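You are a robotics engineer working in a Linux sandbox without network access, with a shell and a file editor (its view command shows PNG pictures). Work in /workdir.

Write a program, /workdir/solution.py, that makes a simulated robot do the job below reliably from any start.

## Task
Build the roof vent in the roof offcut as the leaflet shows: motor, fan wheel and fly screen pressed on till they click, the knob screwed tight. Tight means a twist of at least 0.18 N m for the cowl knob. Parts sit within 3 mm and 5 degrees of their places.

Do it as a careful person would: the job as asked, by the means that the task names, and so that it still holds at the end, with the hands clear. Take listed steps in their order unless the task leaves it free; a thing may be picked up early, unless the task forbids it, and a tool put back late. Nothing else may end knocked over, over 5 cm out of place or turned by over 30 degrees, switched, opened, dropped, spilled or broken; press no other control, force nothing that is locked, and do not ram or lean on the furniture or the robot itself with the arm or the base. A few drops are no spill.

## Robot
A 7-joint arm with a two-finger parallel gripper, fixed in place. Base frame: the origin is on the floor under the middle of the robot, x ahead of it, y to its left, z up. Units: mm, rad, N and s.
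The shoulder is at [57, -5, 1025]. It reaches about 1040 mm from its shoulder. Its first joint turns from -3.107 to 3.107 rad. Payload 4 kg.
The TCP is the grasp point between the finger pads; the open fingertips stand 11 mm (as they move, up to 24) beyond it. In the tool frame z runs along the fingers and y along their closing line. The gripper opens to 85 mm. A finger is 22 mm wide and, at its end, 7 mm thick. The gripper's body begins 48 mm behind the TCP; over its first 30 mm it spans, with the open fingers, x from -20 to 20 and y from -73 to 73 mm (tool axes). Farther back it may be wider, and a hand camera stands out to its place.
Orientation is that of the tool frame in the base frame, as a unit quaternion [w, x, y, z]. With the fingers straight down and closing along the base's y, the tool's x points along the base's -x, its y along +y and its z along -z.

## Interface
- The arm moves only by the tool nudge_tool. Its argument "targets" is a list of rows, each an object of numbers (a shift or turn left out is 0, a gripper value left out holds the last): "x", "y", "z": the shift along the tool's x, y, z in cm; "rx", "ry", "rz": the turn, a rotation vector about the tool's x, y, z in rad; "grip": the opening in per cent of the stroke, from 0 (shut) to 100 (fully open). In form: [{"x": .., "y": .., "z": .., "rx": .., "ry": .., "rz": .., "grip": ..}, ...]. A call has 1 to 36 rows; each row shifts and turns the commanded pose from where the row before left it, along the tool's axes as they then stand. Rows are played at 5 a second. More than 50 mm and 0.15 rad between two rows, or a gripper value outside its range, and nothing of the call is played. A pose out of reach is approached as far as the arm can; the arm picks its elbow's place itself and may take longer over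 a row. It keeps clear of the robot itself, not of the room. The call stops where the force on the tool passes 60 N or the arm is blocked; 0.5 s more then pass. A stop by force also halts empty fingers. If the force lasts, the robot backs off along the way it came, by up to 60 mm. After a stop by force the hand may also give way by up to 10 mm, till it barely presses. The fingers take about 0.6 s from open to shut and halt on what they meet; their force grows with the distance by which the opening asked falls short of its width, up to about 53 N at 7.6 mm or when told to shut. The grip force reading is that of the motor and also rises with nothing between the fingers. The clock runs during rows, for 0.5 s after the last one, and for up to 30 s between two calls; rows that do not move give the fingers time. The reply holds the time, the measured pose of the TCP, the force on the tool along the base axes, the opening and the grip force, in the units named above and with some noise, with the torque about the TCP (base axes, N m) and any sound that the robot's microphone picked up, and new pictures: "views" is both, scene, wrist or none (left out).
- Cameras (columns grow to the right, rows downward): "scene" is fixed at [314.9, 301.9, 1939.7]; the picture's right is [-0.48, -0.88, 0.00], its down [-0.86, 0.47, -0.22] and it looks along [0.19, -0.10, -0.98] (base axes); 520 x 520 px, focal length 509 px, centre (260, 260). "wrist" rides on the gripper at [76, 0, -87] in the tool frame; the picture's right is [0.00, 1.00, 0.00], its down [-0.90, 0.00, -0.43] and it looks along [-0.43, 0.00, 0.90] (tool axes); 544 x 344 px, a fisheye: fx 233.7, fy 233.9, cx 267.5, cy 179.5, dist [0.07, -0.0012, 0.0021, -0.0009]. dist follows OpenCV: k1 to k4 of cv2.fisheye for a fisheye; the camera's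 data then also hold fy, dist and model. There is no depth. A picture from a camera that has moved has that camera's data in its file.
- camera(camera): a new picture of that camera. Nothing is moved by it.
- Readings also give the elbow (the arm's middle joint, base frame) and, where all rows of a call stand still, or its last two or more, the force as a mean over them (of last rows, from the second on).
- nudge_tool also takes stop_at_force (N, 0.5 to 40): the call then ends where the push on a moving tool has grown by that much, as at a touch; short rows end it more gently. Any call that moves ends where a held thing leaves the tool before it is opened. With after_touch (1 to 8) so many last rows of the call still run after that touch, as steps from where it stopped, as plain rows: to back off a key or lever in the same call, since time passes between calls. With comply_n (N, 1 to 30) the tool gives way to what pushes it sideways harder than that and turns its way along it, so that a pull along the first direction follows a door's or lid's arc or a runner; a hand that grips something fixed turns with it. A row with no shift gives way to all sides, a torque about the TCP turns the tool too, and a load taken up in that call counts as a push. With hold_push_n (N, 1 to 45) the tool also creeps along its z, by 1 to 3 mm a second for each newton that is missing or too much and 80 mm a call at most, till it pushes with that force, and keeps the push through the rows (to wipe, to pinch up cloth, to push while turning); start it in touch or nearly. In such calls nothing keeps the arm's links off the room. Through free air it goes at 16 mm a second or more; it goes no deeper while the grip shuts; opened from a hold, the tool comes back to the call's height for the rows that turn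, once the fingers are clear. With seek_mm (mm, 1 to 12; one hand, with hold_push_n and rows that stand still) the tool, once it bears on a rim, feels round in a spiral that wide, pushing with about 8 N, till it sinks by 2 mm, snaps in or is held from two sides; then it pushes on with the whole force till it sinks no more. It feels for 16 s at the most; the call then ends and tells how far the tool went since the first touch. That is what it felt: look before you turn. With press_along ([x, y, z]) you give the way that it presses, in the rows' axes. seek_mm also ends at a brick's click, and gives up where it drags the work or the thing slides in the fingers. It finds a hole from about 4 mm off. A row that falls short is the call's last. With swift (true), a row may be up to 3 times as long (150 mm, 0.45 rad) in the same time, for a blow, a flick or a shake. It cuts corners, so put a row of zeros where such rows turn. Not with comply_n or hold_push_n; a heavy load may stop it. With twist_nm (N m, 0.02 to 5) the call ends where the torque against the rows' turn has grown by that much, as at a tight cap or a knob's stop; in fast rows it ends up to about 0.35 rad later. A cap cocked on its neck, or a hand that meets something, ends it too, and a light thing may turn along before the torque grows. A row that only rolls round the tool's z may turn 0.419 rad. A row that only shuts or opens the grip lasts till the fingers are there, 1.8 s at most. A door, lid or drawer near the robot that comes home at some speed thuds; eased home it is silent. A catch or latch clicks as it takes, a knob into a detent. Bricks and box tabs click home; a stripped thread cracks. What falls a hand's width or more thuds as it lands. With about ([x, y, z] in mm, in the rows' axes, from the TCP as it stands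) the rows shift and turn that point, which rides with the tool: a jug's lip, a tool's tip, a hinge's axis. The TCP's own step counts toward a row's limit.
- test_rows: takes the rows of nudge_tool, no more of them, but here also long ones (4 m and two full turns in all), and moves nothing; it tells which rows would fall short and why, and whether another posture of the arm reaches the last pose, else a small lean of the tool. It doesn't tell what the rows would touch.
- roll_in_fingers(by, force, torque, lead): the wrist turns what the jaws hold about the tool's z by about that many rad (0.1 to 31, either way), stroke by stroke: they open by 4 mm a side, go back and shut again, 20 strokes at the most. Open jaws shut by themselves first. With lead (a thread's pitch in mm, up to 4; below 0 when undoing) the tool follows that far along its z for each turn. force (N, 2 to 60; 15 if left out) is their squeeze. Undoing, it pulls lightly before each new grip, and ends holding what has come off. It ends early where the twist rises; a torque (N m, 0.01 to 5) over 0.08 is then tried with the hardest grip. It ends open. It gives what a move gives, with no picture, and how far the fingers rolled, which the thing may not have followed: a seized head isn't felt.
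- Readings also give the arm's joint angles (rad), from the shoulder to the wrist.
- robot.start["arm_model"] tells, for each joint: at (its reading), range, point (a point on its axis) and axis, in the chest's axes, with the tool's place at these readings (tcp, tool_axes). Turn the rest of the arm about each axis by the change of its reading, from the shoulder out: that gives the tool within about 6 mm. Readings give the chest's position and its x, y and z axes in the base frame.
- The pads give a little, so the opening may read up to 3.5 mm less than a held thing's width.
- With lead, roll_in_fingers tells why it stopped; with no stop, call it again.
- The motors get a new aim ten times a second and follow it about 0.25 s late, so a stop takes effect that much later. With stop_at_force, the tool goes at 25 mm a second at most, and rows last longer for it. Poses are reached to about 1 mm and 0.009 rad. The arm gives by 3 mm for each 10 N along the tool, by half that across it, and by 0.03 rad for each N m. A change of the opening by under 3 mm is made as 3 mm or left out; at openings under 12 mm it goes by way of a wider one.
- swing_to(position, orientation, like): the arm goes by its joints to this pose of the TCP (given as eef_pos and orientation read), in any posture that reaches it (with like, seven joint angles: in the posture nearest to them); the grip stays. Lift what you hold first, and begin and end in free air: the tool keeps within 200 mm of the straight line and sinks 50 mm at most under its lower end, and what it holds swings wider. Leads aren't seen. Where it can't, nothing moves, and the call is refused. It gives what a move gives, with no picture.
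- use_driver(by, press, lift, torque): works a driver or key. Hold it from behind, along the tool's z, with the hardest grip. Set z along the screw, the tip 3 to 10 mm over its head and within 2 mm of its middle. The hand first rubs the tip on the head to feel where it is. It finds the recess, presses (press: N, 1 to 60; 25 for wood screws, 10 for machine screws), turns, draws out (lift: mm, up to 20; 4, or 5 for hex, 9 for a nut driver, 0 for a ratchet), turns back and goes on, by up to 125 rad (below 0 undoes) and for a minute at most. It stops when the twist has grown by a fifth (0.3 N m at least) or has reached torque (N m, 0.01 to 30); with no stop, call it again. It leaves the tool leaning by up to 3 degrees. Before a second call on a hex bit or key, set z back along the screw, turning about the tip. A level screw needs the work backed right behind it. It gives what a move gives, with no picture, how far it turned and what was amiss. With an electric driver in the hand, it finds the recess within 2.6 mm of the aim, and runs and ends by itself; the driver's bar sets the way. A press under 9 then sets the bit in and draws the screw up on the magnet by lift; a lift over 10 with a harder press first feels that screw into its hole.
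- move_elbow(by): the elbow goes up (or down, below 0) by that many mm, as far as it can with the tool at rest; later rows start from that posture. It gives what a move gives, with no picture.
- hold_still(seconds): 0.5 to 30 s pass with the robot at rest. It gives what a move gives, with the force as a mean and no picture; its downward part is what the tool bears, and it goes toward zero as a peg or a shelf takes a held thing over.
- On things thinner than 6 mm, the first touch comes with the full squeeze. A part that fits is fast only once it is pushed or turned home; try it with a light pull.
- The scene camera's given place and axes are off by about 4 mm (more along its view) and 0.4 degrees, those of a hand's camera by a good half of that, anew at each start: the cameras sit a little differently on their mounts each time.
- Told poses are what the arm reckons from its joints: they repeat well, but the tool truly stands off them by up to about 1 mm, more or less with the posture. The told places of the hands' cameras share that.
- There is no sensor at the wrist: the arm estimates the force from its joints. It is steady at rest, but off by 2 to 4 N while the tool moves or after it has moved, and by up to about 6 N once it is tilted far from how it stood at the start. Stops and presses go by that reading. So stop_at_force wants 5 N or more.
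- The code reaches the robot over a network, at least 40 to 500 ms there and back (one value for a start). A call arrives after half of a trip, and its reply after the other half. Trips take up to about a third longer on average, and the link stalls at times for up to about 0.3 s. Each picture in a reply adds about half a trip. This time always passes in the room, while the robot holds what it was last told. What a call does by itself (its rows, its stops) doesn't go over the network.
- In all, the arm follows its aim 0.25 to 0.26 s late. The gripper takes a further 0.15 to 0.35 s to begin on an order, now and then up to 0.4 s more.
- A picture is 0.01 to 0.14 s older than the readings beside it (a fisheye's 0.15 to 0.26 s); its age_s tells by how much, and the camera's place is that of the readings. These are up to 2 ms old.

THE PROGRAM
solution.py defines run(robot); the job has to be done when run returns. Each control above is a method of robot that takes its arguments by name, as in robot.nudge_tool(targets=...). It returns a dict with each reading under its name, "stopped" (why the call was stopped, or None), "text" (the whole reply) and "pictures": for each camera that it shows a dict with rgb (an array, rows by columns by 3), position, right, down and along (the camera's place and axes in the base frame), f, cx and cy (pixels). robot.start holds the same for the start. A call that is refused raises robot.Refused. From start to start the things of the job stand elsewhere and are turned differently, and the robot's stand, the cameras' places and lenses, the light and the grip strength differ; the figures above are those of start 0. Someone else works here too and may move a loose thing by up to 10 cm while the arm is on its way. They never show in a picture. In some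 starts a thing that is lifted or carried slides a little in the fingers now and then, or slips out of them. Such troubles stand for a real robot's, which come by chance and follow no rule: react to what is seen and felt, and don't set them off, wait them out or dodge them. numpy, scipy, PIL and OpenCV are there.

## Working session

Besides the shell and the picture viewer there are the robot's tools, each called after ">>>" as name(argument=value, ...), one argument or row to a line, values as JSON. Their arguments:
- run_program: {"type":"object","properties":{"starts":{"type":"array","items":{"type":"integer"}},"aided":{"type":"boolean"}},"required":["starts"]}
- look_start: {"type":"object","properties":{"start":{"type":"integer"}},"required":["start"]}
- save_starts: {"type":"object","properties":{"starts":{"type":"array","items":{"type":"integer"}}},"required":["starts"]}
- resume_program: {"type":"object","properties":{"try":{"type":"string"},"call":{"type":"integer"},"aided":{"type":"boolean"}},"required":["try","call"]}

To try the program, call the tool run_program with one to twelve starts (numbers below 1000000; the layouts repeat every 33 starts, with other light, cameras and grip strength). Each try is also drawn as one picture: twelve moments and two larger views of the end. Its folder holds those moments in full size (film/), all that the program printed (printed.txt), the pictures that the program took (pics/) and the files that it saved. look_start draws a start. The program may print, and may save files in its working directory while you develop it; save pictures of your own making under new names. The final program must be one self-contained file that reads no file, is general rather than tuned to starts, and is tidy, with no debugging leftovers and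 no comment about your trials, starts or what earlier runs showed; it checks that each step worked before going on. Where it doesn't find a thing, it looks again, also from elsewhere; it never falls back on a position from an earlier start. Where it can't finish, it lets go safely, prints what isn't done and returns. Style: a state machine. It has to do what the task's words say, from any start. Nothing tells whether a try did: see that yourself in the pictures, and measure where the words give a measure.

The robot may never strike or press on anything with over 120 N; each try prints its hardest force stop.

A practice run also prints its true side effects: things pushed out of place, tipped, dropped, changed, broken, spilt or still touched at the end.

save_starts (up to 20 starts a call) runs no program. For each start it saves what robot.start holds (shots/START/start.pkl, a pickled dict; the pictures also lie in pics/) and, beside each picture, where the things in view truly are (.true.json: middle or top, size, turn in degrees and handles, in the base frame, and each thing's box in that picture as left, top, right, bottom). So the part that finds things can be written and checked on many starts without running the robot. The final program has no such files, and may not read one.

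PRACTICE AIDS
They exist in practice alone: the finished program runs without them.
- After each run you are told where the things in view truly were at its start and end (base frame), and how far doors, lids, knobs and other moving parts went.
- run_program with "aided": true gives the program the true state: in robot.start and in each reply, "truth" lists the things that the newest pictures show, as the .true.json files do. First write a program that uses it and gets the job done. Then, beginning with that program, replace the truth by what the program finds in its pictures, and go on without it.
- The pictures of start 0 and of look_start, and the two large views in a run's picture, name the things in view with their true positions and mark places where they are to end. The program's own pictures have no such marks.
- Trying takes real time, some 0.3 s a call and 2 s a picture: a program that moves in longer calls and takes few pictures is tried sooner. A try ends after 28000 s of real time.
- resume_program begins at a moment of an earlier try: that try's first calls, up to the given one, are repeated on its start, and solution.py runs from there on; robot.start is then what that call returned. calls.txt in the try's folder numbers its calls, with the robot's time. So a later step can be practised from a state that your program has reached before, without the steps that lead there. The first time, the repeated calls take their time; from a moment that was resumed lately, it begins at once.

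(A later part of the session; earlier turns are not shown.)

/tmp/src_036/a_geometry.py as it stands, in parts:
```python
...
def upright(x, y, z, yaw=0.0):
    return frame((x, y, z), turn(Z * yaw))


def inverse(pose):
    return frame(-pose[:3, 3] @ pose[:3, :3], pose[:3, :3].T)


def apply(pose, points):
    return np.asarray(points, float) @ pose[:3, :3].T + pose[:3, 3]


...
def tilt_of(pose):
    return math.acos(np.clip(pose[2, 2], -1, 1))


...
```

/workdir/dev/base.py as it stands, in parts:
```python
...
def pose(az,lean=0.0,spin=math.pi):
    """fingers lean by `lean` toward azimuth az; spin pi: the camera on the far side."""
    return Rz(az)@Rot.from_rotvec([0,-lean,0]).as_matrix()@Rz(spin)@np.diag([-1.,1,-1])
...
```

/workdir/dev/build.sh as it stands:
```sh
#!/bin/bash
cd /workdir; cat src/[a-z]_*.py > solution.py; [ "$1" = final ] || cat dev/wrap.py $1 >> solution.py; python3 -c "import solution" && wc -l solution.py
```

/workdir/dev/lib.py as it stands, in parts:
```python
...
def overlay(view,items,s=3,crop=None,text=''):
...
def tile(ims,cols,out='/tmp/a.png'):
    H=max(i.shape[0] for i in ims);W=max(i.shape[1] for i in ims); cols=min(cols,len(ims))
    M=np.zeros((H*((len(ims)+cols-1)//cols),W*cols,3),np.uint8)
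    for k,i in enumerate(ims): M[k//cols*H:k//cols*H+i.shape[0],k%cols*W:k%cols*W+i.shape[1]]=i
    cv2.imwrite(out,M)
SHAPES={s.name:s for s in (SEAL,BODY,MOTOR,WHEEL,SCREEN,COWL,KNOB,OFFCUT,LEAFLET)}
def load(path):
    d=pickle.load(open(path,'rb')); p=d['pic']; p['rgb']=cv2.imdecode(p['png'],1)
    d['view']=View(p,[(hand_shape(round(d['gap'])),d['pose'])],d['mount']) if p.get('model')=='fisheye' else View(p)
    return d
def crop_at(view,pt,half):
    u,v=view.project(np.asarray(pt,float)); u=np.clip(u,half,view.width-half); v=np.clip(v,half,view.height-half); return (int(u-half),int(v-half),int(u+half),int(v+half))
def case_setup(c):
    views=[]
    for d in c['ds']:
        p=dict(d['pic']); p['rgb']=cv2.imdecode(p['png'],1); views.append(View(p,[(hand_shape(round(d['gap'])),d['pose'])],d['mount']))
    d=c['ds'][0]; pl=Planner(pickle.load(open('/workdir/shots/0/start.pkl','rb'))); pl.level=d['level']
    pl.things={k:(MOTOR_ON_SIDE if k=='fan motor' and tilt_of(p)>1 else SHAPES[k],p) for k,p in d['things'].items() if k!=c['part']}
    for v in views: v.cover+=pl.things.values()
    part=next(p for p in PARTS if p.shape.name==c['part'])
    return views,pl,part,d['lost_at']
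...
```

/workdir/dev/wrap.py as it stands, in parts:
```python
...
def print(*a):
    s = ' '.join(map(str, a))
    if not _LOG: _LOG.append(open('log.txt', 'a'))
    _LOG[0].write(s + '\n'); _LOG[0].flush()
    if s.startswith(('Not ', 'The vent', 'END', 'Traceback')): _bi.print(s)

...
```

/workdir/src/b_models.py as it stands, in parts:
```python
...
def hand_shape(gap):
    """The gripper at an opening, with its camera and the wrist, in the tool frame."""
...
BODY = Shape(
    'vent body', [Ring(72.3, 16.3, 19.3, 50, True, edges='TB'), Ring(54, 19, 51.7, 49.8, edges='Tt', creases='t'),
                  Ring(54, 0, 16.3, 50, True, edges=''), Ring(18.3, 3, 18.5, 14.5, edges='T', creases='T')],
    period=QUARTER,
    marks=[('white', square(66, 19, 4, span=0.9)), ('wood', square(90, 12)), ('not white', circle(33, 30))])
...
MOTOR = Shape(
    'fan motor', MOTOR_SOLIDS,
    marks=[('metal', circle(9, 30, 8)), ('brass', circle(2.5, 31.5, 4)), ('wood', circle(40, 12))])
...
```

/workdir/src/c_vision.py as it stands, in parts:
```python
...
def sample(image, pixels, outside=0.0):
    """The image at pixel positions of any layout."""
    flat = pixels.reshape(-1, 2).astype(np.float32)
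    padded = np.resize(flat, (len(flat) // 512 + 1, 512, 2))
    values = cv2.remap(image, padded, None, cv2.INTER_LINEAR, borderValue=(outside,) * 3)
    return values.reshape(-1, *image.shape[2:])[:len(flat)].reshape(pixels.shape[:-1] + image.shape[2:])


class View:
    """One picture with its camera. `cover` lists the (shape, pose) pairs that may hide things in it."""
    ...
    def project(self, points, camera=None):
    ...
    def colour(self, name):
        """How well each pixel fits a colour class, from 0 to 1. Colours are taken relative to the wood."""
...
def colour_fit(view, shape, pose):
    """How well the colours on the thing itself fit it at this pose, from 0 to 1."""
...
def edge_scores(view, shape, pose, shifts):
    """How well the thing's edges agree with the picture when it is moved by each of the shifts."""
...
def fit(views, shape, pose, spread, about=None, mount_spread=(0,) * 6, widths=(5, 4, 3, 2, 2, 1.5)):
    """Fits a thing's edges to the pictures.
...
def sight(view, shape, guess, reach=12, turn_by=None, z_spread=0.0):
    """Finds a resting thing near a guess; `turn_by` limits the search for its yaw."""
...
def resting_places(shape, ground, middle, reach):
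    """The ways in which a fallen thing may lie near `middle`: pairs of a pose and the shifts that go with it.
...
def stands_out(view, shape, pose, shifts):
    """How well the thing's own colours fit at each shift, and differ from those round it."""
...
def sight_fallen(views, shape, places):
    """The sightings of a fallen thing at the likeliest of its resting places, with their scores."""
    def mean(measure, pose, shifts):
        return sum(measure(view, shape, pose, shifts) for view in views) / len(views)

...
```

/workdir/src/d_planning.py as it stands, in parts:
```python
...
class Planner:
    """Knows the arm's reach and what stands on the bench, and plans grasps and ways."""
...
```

>>> run_program(
  starts=[1024,1025,1026,1027,1028,1029,1030,1031,1032,1033,1034,1035],
)

```text
start 1024: the program ran to its end; ended at 564 s after 339 calls; force stops 0; side effects: none; picture: runs/039_start1024/film.png
truly, at the start (base frame, mm): square seal middle [358.0, 555.0, 854.0], turned 105.0 degrees; vent body middle [597.0, 614.0, 876.0], turned 121.0 degrees; vent cowl middle [680.0, -103.0, 870.0], turned 139.0 degrees; fan motor middle [369.0, 136.0, 864.0], turned 158.0 degrees; fan wheel middle [314.0, 296.0, 861.0], turned -46.0 degrees; fly screen middle [375.0, 31.0, 886.0], turned 178.0 degrees; cowl knob middle [510.0, -72.0, 859.0], turned 41.0 degrees
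truly, at the end (base frame, mm): square seal middle [516.0, 250.0, 894.0], turned -1.0 degrees; vent body middle [515.0, 250.0, 908.0], turned 89.0 degrees; vent cowl middle [515.0, 250.0, 967.0], turned -175.0 degrees; cowl knob middle [515.0, 250.0, 997.0], turned 69.0 degrees; roof offcut middle [515.0, 250.0, 870.0], turned -90.0 degrees; vent leaflet middle [735.0, 266.0, 983.0], turned -89.0 degrees
The vent is built; the knob took a twist of 0.39 N m.

start 1025: the program ran to its end; ended at 587 s after 351 calls; force stops 0; side effects: none; picture: runs/039_start1025/film.png
truly, at the start (base frame, mm): square seal middle [529.0, 380.0, 854.0], turned 152.0 degrees; vent body middle [749.0, 499.0, 876.0], turned -122.0 degrees; vent cowl middle [642.0, -102.0, 870.0], turned 89.0 degrees; fan motor middle [481.0, 43.0, 864.0], turned 73.0 degrees; fan wheel middle [463.0, 148.0, 861.0], turned 8.0 degrees; fly screen middle [505.0, -276.0, 886.0], turned 178.0 degrees; cowl knob middle [502.0, -43.0, 859.0], turned 140.0 degrees
truly, at the end (base frame, mm): vent body middle [665.0, 150.0, 908.0], turned 179.0 degrees; vent cowl middle [666.0, 150.0, 967.0], turned 129.0 degrees; cowl knob middle [665.0, 150.0, 997.0], turned 155.0 degrees; roof offcut middle [665.0, 150.0, 870.0], turned -90.0 degrees; vent leaflet middle [896.0, 169.0, 983.0], turned -90.0 degrees
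vent cowl: it slipped out of the fingers
The vent is built; the knob took a twist of 0.53 N m.

start 1026: the program ran to its end; ended at 753 s after 349 calls; force stops 0; side effects: none; picture: runs/039_start1026/film.png
truly, at the start (base frame, mm): square seal middle [548.0, 403.0, 854.0], turned -162.0 degrees; vent body middle [853.0, 505.0, 876.0], turned 125.0 degrees; vent cowl middle [739.0, -147.0, 870.0], turned -82.0 degrees; fan motor middle [690.0, 339.0, 864.0], turned -34.0 degrees; fan wheel middle [498.0, 167.0, 861.0], turned 112.0 degrees; fly screen middle [551.0, -111.0, 886.0], turned -87.0 degrees; cowl knob middle [497.0, -209.0, 859.0], turned 129.0 degrees
truly, at the end (base frame, mm): vent body middle [715.0, 150.0, 908.0], turned 90.0 degrees; vent cowl middle [715.0, 151.0, 967.0], turned -59.0 degrees; cowl knob middle [715.0, 150.0, 997.0], turned 166.0 degrees; roof offcut middle [715.0, 150.0, 870.0], turned -90.0 degrees; vent leaflet middle [949.0, 150.0, 983.0], turned -90.0 degrees
The vent is built; the knob took a twist of 0.51 N m.

start 1027: the program ran to its end; ended at 752 s after 380 calls; force stops 0; side effects: none; picture: runs/039_start1027/film.png
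truly, at the start (base frame, mm): square seal middle [534.0, 495.0, 854.0], turned -95.0 degrees; vent body middle [701.0, 517.0, 876.0], turned -94.0 degrees; vent cowl middle [700.0, 0.0, 870.0], turned -90.0 degrees; fan motor middle [710.0, -149.0, 864.0], turned 13.0 degrees; fan wheel middle [490.0, 342.0, 861.0], turned 72.0 degrees; fly screen middle [517.0, 46.0, 886.0], turned 94.0 degrees; cowl knob middle [530.0, -147.0, 859.0], turned 70.0 degrees; roof offcut middle [665.0, 250.0, 870.0], turned -90.0 degrees
truly, at the end (base frame, mm): vent body middle [664.0, 251.0, 908.0], turned -90.0 degrees; vent cowl middle [664.0, 251.0, 967.0], turned -63.0 degrees; cowl knob middle [664.0, 251.0, 997.0], turned 102.0 degrees; roof offcut middle [665.0, 250.0, 870.0], turned -90.0 degrees; vent leaflet middle [896.0, 257.0, 983.0], turned -90.0 degrees
square seal: it slipped out of the fingers
vent cowl: it slipped out of the fingers
The vent is built; the knob took a twist of 0.45 N m.

start 1028: the program ran to its end; ended at 690 s after 349 calls; force stops 0; side effects: none; picture: runs/039_start1028/film.png
truly, at the start (base frame, mm): square seal middle [467.0, 425.0, 854.0], turned 88.0 degrees; vent body middle [691.0, 577.0, 876.0], turned 40.0 degrees; vent cowl middle [685.0, -163.0, 870.0], turned 172.0 degrees; fan motor middle [616.0, 411.0, 864.0], turned -54.0 degrees; fan wheel middle [438.0, 122.0, 861.0], turned -39.0 degrees; fly screen middle [474.0, -17.0, 886.0], turned 3.0 degrees; cowl knob middle [512.0, -163.0, 859.0], turned 4.0 degrees
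truly, at the end (base frame, mm): vent body middle [615.0, 200.0, 908.0], turned -1.0 degrees; vent cowl middle [615.0, 200.0, 967.0], turned -144.0 degrees; cowl knob middle [615.0, 200.0, 997.0], turned 29.0 degrees; roof offcut middle [615.0, 200.0, 870.0], turned -90.0 degrees; vent leaflet middle [835.0, 200.0, 983.0], turned -88.0 degrees
fan motor: it has been moved
fan motor: it is not where it was
fan motor: it has been moved
The vent is built; the knob took a twist of 0.40 N m.

start 1029: the program ran to its end; ended at 627 s after 350 calls; force stops 0; side effects: none; picture: runs/039_start1029/film.png
truly, at the start (base frame, mm): square seal middle [458.0, 351.0, 854.0], turned 179.0 degrees; vent body middle [648.0, 393.0, 876.0], turned -102.0 degrees; vent cowl middle [771.0, -261.0, 870.0], turned -91.0 degrees; fan motor middle [582.0, -86.0, 864.0], turned 44.0 degrees; fan wheel middle [428.0, 114.0, 861.0], turned -156.0 degrees; fly screen middle [427.0, -127.0, 886.0], turned 26.0 degrees; cowl knob middle [519.0, -311.0, 859.0], turned -164.0 degrees
truly, at the end (base frame, mm): square seal middle [615.0, 100.0, 894.0], turned 90.0 degrees; vent body middle [615.0, 100.0, 908.0], turned 179.0 degrees; vent cowl middle [615.0, 101.0, 967.0], turned -69.0 degrees; cowl knob middle [615.0, 100.0, 997.0], turned -132.0 degrees; roof offcut middle [615.0, 100.0, 870.0], turned -90.0 degrees; vent leaflet middle [849.0, 100.0, 983.0], turned -90.0 degrees
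square seal: it has been moved
square seal: it is not where it was
The vent is built; the knob took a twist of 0.46 N m.

start 1030: the program ran to its end; ended at 702 s after 363 calls; force stops 0; side effects: none; picture: runs/039_start1030/film.png
truly, at the start (base frame, mm): square seal middle [469.0, 400.0, 854.0], turned -168.0 degrees; vent body middle [679.0, 513.0, 876.0], turned -58.0 degrees; vent cowl middle [633.0, -107.0, 870.0], turned -94.0 degrees; fan motor middle [546.0, -263.0, 864.0], turned -65.0 degrees; fan wheel middle [420.0, 145.0, 861.0], turned -46.0 degrees; fly screen middle [462.0, -58.0, 886.0], turned -95.0 degrees; cowl knob middle [408.0, -211.0, 859.0], turned -132.0 degrees; roof offcut middle [615.0, 150.0, 870.0], turned -90.0 degrees
truly, at the end (base frame, mm): vent body middle [615.0, 150.0, 908.0], turned -91.0 degrees; vent cowl middle [614.0, 149.0, 967.0], turned -70.0 degrees; cowl knob middle [615.0, 150.0, 997.0], turned -118.0 degrees; roof offcut middle [615.0, 150.0, 870.0], turned -90.0 degrees; vent leaflet middle [849.0, 150.0, 983.0], turned -90.0 degrees
vent cowl: it slipped out of the fingers
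The vent is built; the knob took a twist of 0.65 N m.

start 1031: the program ran to its end; ended at 594 s after 345 calls; force stops 0; side effects: none; picture: runs/039_start1031/film.png
truly, at the start (base frame, mm): square seal middle [571.0, 460.0, 854.0], turned 109.0 degrees; vent body middle [811.0, 486.0, 876.0], turned 2.0 degrees; vent cowl middle [654.0, -217.0, 870.0], turned -151.0 degrees; fan motor middle [508.0, 141.0, 864.0], turned -123.0 degrees; fan wheel middle [480.0, 295.0, 861.0], turned 22.0 degrees; fly screen middle [463.0, -143.0, 886.0], turned 95.0 degrees; cowl knob middle [455.0, 12.0, 859.0], turned -25.0 degrees
truly, at the end (base frame, mm): vent body middle [665.0, 150.0, 908.0], turned -1.0 degrees; vent cowl middle [665.0, 150.0, 967.0], turned -129.0 degrees; cowl knob middle [665.0, 150.0, 997.0], turned -32.0 degrees; roof offcut middle [665.0, 150.0, 870.0], turned -90.0 degrees; vent leaflet middle [899.0, 150.0, 983.0], turned -90.0 degrees
The vent is built; the knob took a twist of 0.47 N m.

start 1032: the program ran to its end; ended at 606 s after 347 calls; force stops 0; side effects: none; picture: runs/039_start1032/film.png
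truly, at the start (base frame, mm): square seal middle [539.0, 525.0, 854.0], turned 174.0 degrees; vent body middle [749.0, 490.0, 876.0], turned 67.0 degrees; vent cowl middle [671.0, -64.0, 870.0], turned -87.0 degrees; fan motor middle [469.0, 213.0, 864.0], turned -148.0 degrees; fan wheel middle [510.0, 369.0, 861.0], turned 156.0 degrees; fly screen middle [476.0, -166.0, 886.0], turned 52.0 degrees; cowl knob middle [443.0, -315.0, 859.0], turned -94.0 degrees; roof offcut middle [665.0, 150.0, 870.0], turned -90.0 degrees
truly, at the end (base frame, mm): vent body middle [666.0, 150.0, 908.0], turned 90.0 degrees; vent cowl middle [666.0, 149.0, 967.0], turned -64.0 degrees; cowl knob middle [666.0, 150.0, 997.0], turned -39.0 degrees; roof offcut middle [665.0, 150.0, 870.0], turned -90.0 degrees; vent leaflet middle [899.0, 150.0, 983.0], turned -90.0 degrees
The vent is built; the knob took a twist of 0.53 N m.

start 1033: the program ran to its end; ended at 651 s after 343 calls; force stops 0; side effects: none; picture: runs/039_start1033/film.png
truly, at the start (base frame, mm): square seal middle [503.0, 429.0, 854.0], turned -106.0 degrees; vent body middle [706.0, 508.0, 876.0], turned 53.0 degrees; vent cowl middle [681.0, -109.0, 870.0], turned -79.0 degrees; fan motor middle [487.0, 23.0, 864.0], turned 12.0 degrees; fan wheel middle [476.0, 130.0, 861.0], turned -170.0 degrees; fly screen middle [487.0, -94.0, 886.0], turned -131.0 degrees; cowl knob middle [522.0, -226.0, 859.0], turned 157.0 degrees
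truly, at the end (base frame, mm): vent body middle [665.0, 150.0, 908.0], turned -1.0 degrees; vent cowl middle [665.0, 150.0, 967.0], turned -60.0 degrees; cowl knob middle [665.0, 150.0, 997.0], turned -169.0 degrees; roof offcut middle [665.0, 150.0, 870.0], turned -90.0 degrees; vent leaflet middle [899.0, 150.0, 983.0], turned -90.0 degrees
The vent is built; the knob took a twist of 0.35 N m.

start 1034: the program ran to its end; ended at 565 s after 334 calls; force stops 0; side effects: none; picture: runs/039_start1034/film.png
truly, at the start (base frame, mm): square seal middle [554.0, 444.0, 854.0], turned -5.0 degrees; vent body middle [769.0, 479.0, 876.0], turned -59.0 degrees; vent cowl middle [682.0, -72.0, 870.0], turned -88.0 degrees; fan motor middle [584.0, -226.0, 864.0], turned 14.0 degrees; fan wheel middle [483.0, 54.0, 861.0], turned 174.0 degrees; fly screen middle [474.0, -271.0, 886.0], turned -168.0 degrees; cowl knob middle [487.0, -81.0, 859.0], turned -20.0 degrees
truly, at the end (base frame, mm): vent body middle [665.0, 150.0, 908.0], turned -90.0 degrees; vent cowl middle [665.0, 150.0, 967.0], turned -66.0 degrees; cowl knob middle [665.0, 150.0, 997.0], turned 0.0 degrees; roof offcut middle [665.0, 150.0, 870.0], turned -90.0 degrees; vent leaflet middle [899.0, 150.0, 983.0], turned -90.0 degrees
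The vent is built; the knob took a twist of 0.41 N m.

start 1035: the program ran to its end; ended at 609 s after 317 calls; force stops 0; side effects: none; picture: runs/039_start1035/film.png
truly, at the start (base frame, mm): square seal middle [445.0, 429.0, 854.0], turned -86.0 degrees; vent body middle [633.0, 400.0, 876.0], turned -1.0 degrees; vent cowl middle [626.0, -61.0, 870.0], turned -91.0 degrees; fan motor middle [467.0, 223.0, 864.0], turned 110.0 degrees; fan wheel middle [440.0, 87.0, 861.0], turned 75.0 degrees; fly screen middle [414.0, -67.0, 886.0], turned 92.0 degrees; cowl knob middle [652.0, -229.0, 859.0], turned 62.0 degrees
truly, at the end (base frame, mm): vent body middle [615.0, 150.0, 908.0], turned -1.0 degrees; vent cowl middle [615.0, 150.0, 967.0], turned -69.0 degrees; cowl knob middle [615.0, 150.0, 997.0], turned 74.0 degrees; roof offcut middle [615.0, 150.0, 870.0], turned -90.0 degrees; vent leaflet middle [849.0, 150.0, 983.0], turned -90.0 degrees
vent body: it is not where it was
The vent is built; the knob took a twist of 0.49 N m.
```

```bash
cd /workdir; ls runs/038_start1017/pics | grep wrist.png | tr '\n' ' ' | cut -c1-900; cat runs/038_start1017/pics/1*_wrist.json | head -30 | tr -d '\n ' | cut -c1-600
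```

```text
000_wrist.png 007_wrist.png 010_wrist.png 012_wrist.png 015_wrist.png 017_wrist.png 022_wrist.png 031_wrist.png 034_wrist.png 038_wrist.png 043_wrist.png 045_wrist.png 048_wrist.png 056_wrist.png 061_wrist.png 064_wrist.png 068_wrist.png 074_wrist.png 077_wrist.png 079_wrist.png 088_wrist.png 091_wrist.png 095_wrist.png 098_wrist.png 104_wrist.png 107_wrist.png 115_wrist.png 119_wrist.png 122_wrist.png 128_wrist.png 131_wrist.png 140_wrist.png 143_wrist.png 146_wrist.png 152_wrist.png 154_wrist.png 156_wrist.png 168_wrist.png 172_wrist.png 174_wrist.png 176_wrist.png 180_wrist.png 183_wrist.png 186_wrist.png 190_wrist.png 193_wrist.png 195_wrist.png 199_wrist.png 202_wrist.png 205_wrist.png 209_wrist.png 211_wrist.png 213_wrist.png 217_wrist.png 220_wrist.png 223_wrist.png 227_wrist.png 229_wrist.png 231_wrist.png 235_wrist.png 238_wrist.png 241_wrist.png 246_wrist.png 248_wrist.png 251_
{"position":[506.9,-4.3,985.7],"right":[0.0832,-0.9965,-0.0017],"down":[-0.9015,-0.076,0.4261],"along":[-0.4247,-0.0339,-0.9047],"f":233.7,"cx":267.5,"cy":179.5,"fy":233.9,"dist":[0.07,-0.0012,0.0021,-0.0009],"model":"fisheye","age_s":0.2}{"position":[464.5,-84.1,980.3],"right":[-0.9231,-0.3845,0.0081],"down":[-0.3359,0.8166,0.4695],"along":[-0.1871,0.4307,-0.8829],"f":233.7,"cx":267.5,"cy":179.5,"fy":233.9,"dist":[0.07,-0.0012,0.0021,-0.0009],"model":"fisheye","age_s":0.217}{"position":[507.9,-15.2,1044.5],"right":[-0.0677,-0.9977,-0.0017],"down":[-0.9004,0.0604,0.4311],"along":[-0.4299,0.030
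```

```bash
cd /workdir; python3 - <<'E'
exec(open('/workdir/dev/lib.py').read())
ims=[]
for n in (140,143,146,152,154,156,168,172,174,176,180,183):
    p=json.load(open(f'runs/038_start1017/pics/{n:03d}_wrist.json')); p['rgb']=cv2.imread(f'runs/038_start1017/pics/{n:03d}_wrist.png')[:,:,::-1].copy()
    v=View(p); ims.append(overlay(v,[],2.6,crop_at(v,(664,149,912),60),text=str(n)))
tile(ims,6)
E
```

```text
(no output)
```

View /tmp/a.png

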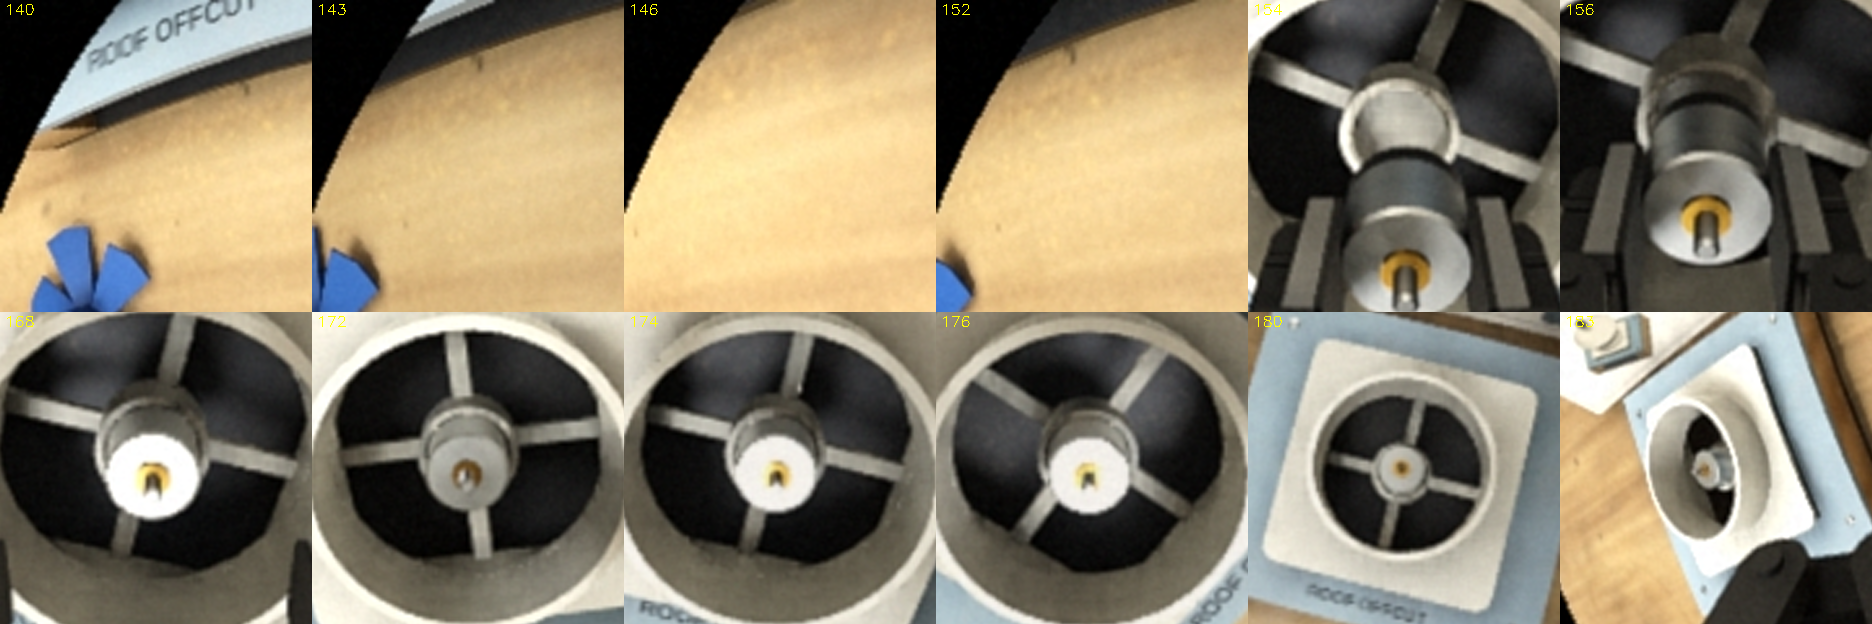

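```bash
cd /workdir; cat > /tmp/stop.py <<'E'
TRIES_PER_PART = 4
E
dev/build.sh /tmp/stop.py
```

```text
1899 solution.py
```

>>> run_program(
  starts=[1017],
  aided=true,
)

```text
start 1017: the program ran to its end; ended at 569 s after 334 calls; force stops 0; side effects: none; picture: runs/040_start1017/film.png
truly, at the start (base frame, mm): square seal middle [517.0, 456.0, 854.0], turned 24.0 degrees; vent body middle [738.0, 511.0, 876.0], turned 121.0 degrees; vent cowl middle [742.0, -219.0, 870.0], turned 70.0 degrees; fan motor middle [426.0, -10.0, 864.0], turned -175.0 degrees; fan wheel middle [484.0, 256.0, 861.0], turned 125.0 degrees; fly screen middle [528.0, -40.0, 886.0], turned -90.0 degrees; cowl knob middle [469.0, -185.0, 859.0], turned 11.0 degrees
truly, at the end (base frame, mm): vent body middle [665.0, 150.0, 908.0], turned 89.0 degrees; vent cowl middle [665.0, 151.0, 967.0], turned 91.0 degrees; cowl knob middle [665.0, 150.0, 997.0], turned 44.0 degrees; roof offcut middle [665.0, 150.0, 870.0], turned -90.0 degrees; vent leaflet middle [888.0, 146.0, 983.0], turned -88.0 degrees
The vent is built; the knob took a twist of 0.42 N m.
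END t 568.7 calls 334 pictures 69
```

```bash
cd /workdir; dev/build.sh final; cmp solution.py dev/final_037.py && echo same; grep -n -A14 '== inspect fan motor' runs/040_start1017/log.txt | grep -v cpu | cut -c1-200 | head -40; grep -A12 '== inspect vent body' runs/040_start1017/log.txt | grep 'fit\|picture' | cut -c1-200; grep mount runs/040_start1017/log.txt; sed -n '150,178p' runs/038_start1017/calls.txt | tr '\n' ';'
```

```text
1789 solution.py
same
301:== inspect fan motor t229 call 135
302-      [136] t230 nudge 1 g60  p[662.7, 149.7, 961.8] F[-0.1, 0.1, 0.1] gap 59.9 q[0.1, 0.8, -0.4, 0.9, 0.3, 1.4, -0.0]  ['mean force: [-0.09, 0.19, 0.29]']
303-      [137] t232 nudge 7  p[664.8, 150.2, 988.8] F[-0.5, 0.1, 1.1] gap 59.9 q[0.1, 0.9, -0.4, 0.8, 0.3, 1.5, -0.1]  ['mean force: [-0.32, 0.04, 0.96]']
304-      [138] picture v038 wrist
305-    fit roof offcut sup 1.00/46 c[665.1 150.3 870.4] yaw 0.1 tilt 0.0 | true [665.0, 150.0, 870.0] yaw -90.0 tilt 0 err [0.1 0.3 0.4]
306-    fit fan motor sup 0.79/86 c[664.2 150.5 908.6] yaw -67.3 tilt 0.0 | true [665.0, 150.0, 909.0] yaw 121.0 tilt 0 err [-0.8  0.5 -0.4]
307-    fit fan motor sup 0.79/86 c[664.7 151.1 909.7] yaw -67.3 tilt 3.7 | true [665.0, 150.0, 909.0] yaw 121.0 tilt 0 err [-0.3  1.1  0.7]
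309-== press fan motor t232 call 138
310-      [139] t234 nudge 1 g13  p[664.8, 150.1, 988.7] F[-1.5, 0.4, 0.6] gap 12.7 q[0.1, 0.8, -0.4, 0.8, 0.3, 1.5, -0.1]  ['mean force: [-1.23, 0.54, 0.7]']
311-      [140] t236 nudge 8  p[664.5, 150.1, 949.1] F[-0.9, -1.7, 1.3] gap 12.7 q[0.1, 0.9, -0.4, 0.9, 0.3, 1.4, -0.1]  ['mean force: [-0.88, -1.56, 1.01]']
312-      [141] t238 nudge 8 {'stop_at_force': 6.0} p[664.9, 150.4, 943.0] F[0.0, -1.5, 0.6] gap 12.7 q[0.1, 0.9, -0.4, 0.9, 0.3, 1.4, -0.1] stopped in row 8: the force on the tool changed by as much 
313-      [142] t239 nudge 1  p[664.8, 150.4, 943.0] F[-0.7, -1.5, 3.7] gap 12.7 q[0.1, 0.9, -0.4, 0.9, 0.3, 1.4, -0.1]  
314-      [143] t240 nudge 1  p[664.9, 150.4, 942.9] F[-1.4, -1.8, 7.1] gap 12.7 q[0.1, 0.9, -0.4, 0.9, 0.3, 1.4, -0.1]  
315-      [144] t241 nudge 1  p[664.7, 150.4, 942.8] F[-1.0, -1.7, 11.3] gap 12.7 q[0.1, 0.9, -0.4, 0.9, 0.3, 1.4, -0.1]  
--
322:== inspect fan motor t246 call 149
323-      [150] t248 nudge 1 g60  p[664.5, 150.1, 966.5] F[-0.5, -0.4, 1.0] gap 60.5 q[0.1, 0.9, -0.4, 0.8, 0.3, 1.5, -0.1]  ['mean force: [-0.5, -0.2, 0.79]']
324-      [151] t250 nudge 6  p[665.2, 150.7, 989.1] F[-0.2, 0.4, 1.1] gap 60.5 q[0.1, 0.8, -0.4, 0.8, 0.3, 1.5, -0.1]  ['mean force: [-0.04, 0.17, 1.04]']
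325-      [152] picture v039 wrist
326-    fit roof offcut sup 1.00/45 c[665.1 150.4 870.7] yaw 0.1 tilt 0.0 | true [665.0, 150.0, 870.0] yaw -90.0 tilt 0 err [0.1 0.4 0.7]
327-    fit fan motor sup 0.83/86 c[665.1 150.7 908.6] yaw -67.3 tilt 0.0 | true [665.0, 150.0, 908.0] yaw 121.0 tilt 0 err [0.1 0.7 0.6]
328-    fit fan motor sup 0.77/86 c[665.2 151.1 909. ] yaw -67.3 tilt 3.5 | true [665.0, 150.0, 908.0] yaw 121.0 tilt 0 err [0.2 1.1 1. ]
330-== next_part fan motor t250 call 152
332-== approach fan wheel t250 call 152
333-      [153] t251 nudge 1 g55  p[665.2, 150.7, 989.0] F[-0.1, 0.1, 1.3] gap 55.1 q[0.1, 0.8, -0.4, 0.8, 0.3, 1.5, -0.1]  ['mean force: [-0.06, 0.29, 1.1]']
334-      [154] t254 nudge 14  p[484.0, 251.5, 951.9] F[-0.2, -0.4, 0.2] gap 55.1 q[0.2, 0.6, -0.5, 1.5, 0.3, 1.2, -0.2]  ['mean force: [-0.46, -0.05, -0.08]']
335-      [155] picture v040 wrist
336-    fit fan wheel sup 1.00/96 c[484.1 256.6 861.6] yaw 4.3 tilt 0.0 | true [484.0, 256.0, 861.0] yaw 125.0 tilt 0 err [0.1 0.6 0.6]
      [72] picture v021 wrist
    fit roof offcut sup 1.00/46 c[665.2 150.6 870.6] yaw 0.1 tilt 0.0 | true [665.0, 150.0, 870.0] yaw -90.0 tilt 0 err [0.2 0.6 0.6]
    fit vent body sup 0.98/176 c[664.9 150.6 908.4] yaw 0.2 tilt 0.0 | true [665.0, 150.0, 908.0] yaw 90.0 tilt 0 err [-0.1  0.6  0.4]
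    fit vent body sup 0.98/175 c[664.8 150.6 908.3] yaw 0.2 tilt 0.1 | true [665.0, 150.0, 908.0] yaw 90.0 tilt 0 err [-0.2  0.6  0.3]
    mount [-0.22  1.36  1.09] [ 1.7   6.73 -3.67] level 850.5624413115539
      [322] t548 nudge 27 {'twist_nm': 0.3} p[664.8, 150.9, 1012.0] F[0.7, -1.6, 0.5] T0.04 gap 31.6 q[0.3, 0.8, 0.0, 0.7, -0.0, 1.6, -1.1] stopped in row 21: the torque grew by the amount asked; the commanded pose is now the measured one ['stopped in row 21: the torque grew by the amount asked; the commanded pose is now the measured one']
150 275.4 s camera;151 275.6 s camera;152 282.3 s nudge_tool;153 282.4 s camera;154 282.5 s camera;155 293.8 s nudge_tool;156 293.8 s camera;157 293.9 s camera;158 301.2 s nudge_tool;159 308.0 s nudge_tool;160 308.1 s camera;161 315.7 s nudge_tool;162 315.8 s camera;163 319.6 s nudge_tool;164 319.7 s camera;165 330.8 s nudge_tool;166 336.8 s nudge_tool;167 336.8 s camera;168 336.9 s camera;169 343.6 s nudge_tool;170 343.7 s camera;171 343.8 s camera;172 355.6 s nudge_tool;173 355.7 s camera;174 355.8 s camera;175 363.1 s nudge_tool;176 367.1 s nudge_tool;177 367.1 s camera;178 370.8 s nudge_tool;
```

```bash
cd /workdir; cat > dev/rp.py <<'E'
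exec(open('/workdir/dev/lib.py').read())
ref=load('runs/040_start1017/v038.pkl')
C=inverse(ref['pose'])@ref['view'].told
def pic(n,gap,run='038_start1017'):
    p=json.load(open(f'runs/{run}/pics/{n:03d}_wrist.json')); p['rgb']=cv2.imread(f'runs/{run}/pics/{n:03d}_wrist.png')[:,:,::-1].copy()
    v=View(p); tool=v.told@inverse(C); return View(p,[(hand_shape(gap),tool)],ref['mount'])
E
python3 - <<'E'
exec(open('/workdir/dev/rp.py').read())
T=ref['things']; lv=ref['level']; print(lv,T['roof offcut'][:3,3],T['vent body'][:3,3])
v=pic(168,60); ims=[]
b=fit([v],BODY,T['vent body'],(3,3,2,0,0,.05)); print('body',b.support,b.pose[:3,3])
for dx,dy in ((0,0),(-1,-1),(1,1),(1,-1),(-1,1)):
    home=upright(*(b.pose[:2,3]+(dx,dy)),lv+37)
    level=sight(v,MOTOR,home,4,None); f=fit([v],MOTOR,level.pose,(3,3,2,.05,.05,0))
    print(level.support,level.pose[:3,3],f.support,f.pose[:3,3],tilt_of(f.pose),'colour',colour_fit(v,MOTOR,level.pose))
ims.append(overlay(v,[(MOTOR,level.pose)],5,crop_at(v,(664,149,915),40)))
views=[pic(n,85) for n in (172,174,176)]
pl=Planner(pickle.load(open('shots/0/start.pkl','rb'))); pl.level=lv
pl.things={k:(SHAPES[k],p) for k,p in T.items() if k!='fan motor'}; pl.things['vent body']=(BODY,b.pose)
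for w in views: w.cover+=pl.things.values()
true=upright(*b.pose[:2,3],lv+38)
for w in views:
    print('stands',stands_out(w,MOTOR,true,np.zeros((1,3))),'edge',edge_scores(w,MOTOR,true,np.zeros((1,3))),[ (n,sample(w.colour(n),w.project(apply(true,p))).mean().round(2)) for n,p in MOTOR.marks[:2]])
    ims.append(overlay(w,[(MOTOR,true)],5,crop_at(w,(664,149,915),40)))
for sc,f in sorted(sight_fallen(views,MOTOR,resting_places(MOTOR,pl.ground,true[:3,3],115)),key=lambda r:-r[0])[:4]: print(round(sc,2),f.support,f.count,f.pose[:3,3],tilt_of(f.pose))
tile(ims,4)
E
```

```text
850.5624413115539 [665.09 150.11 850.56] [664.85 150.6  882.56]
body 0.9064327485380117 [664.12 149.79 882.58]
0.788235294117647 [663.03 149.62 887.56] 0.7906976744186046 [664.81 151.74 889.62] 0.0680679287361376 colour 1.0
0.788235294117647 [663.02 149.62 887.56] 0.7790697674418605 [664.79 151.74 889.59] 0.06797291388395302 colour 1.0
0.788235294117647 [663.02 149.62 887.56] 0.7790697674418605 [664.79 151.74 889.59] 0.06797291388395302 colour 1.0
0.788235294117647 [663.02 149.62 887.56] 0.7790697674418605 [664.79 151.74 889.59] 0.06797291388395302 colour 1.0
0.788235294117647 [663.02 149.62 887.56] 0.7790697674418605 [664.79 151.74 889.59] 0.06797291388395302 colour 1.0
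stands [0.88] edge [0.62] [('metal', np.float32(1.0)), ('brass', np.float32(1.0))]
stands [1.] edge [0.69] [('metal', np.float32(1.0)), ('brass', np.float32(1.0))]
stands [1.] edge [0.67] [('metal', np.float32(1.0)), ('brass', np.float32(1.0))]
0.46 0.6666666666666666 210 [654.71 147.5  891.58] 0.3327994904545514
0.45 0.6633663366336634 202 [654.46 147.42 891.74] 0.3446972871863599
0.4 0.6036866359447005 217 [659.27 157.15 893.11] 0.3087009952796913
0.39 0.5963302752293578 218 [659.18 157.17 892.89] 0.30859662366200413
```

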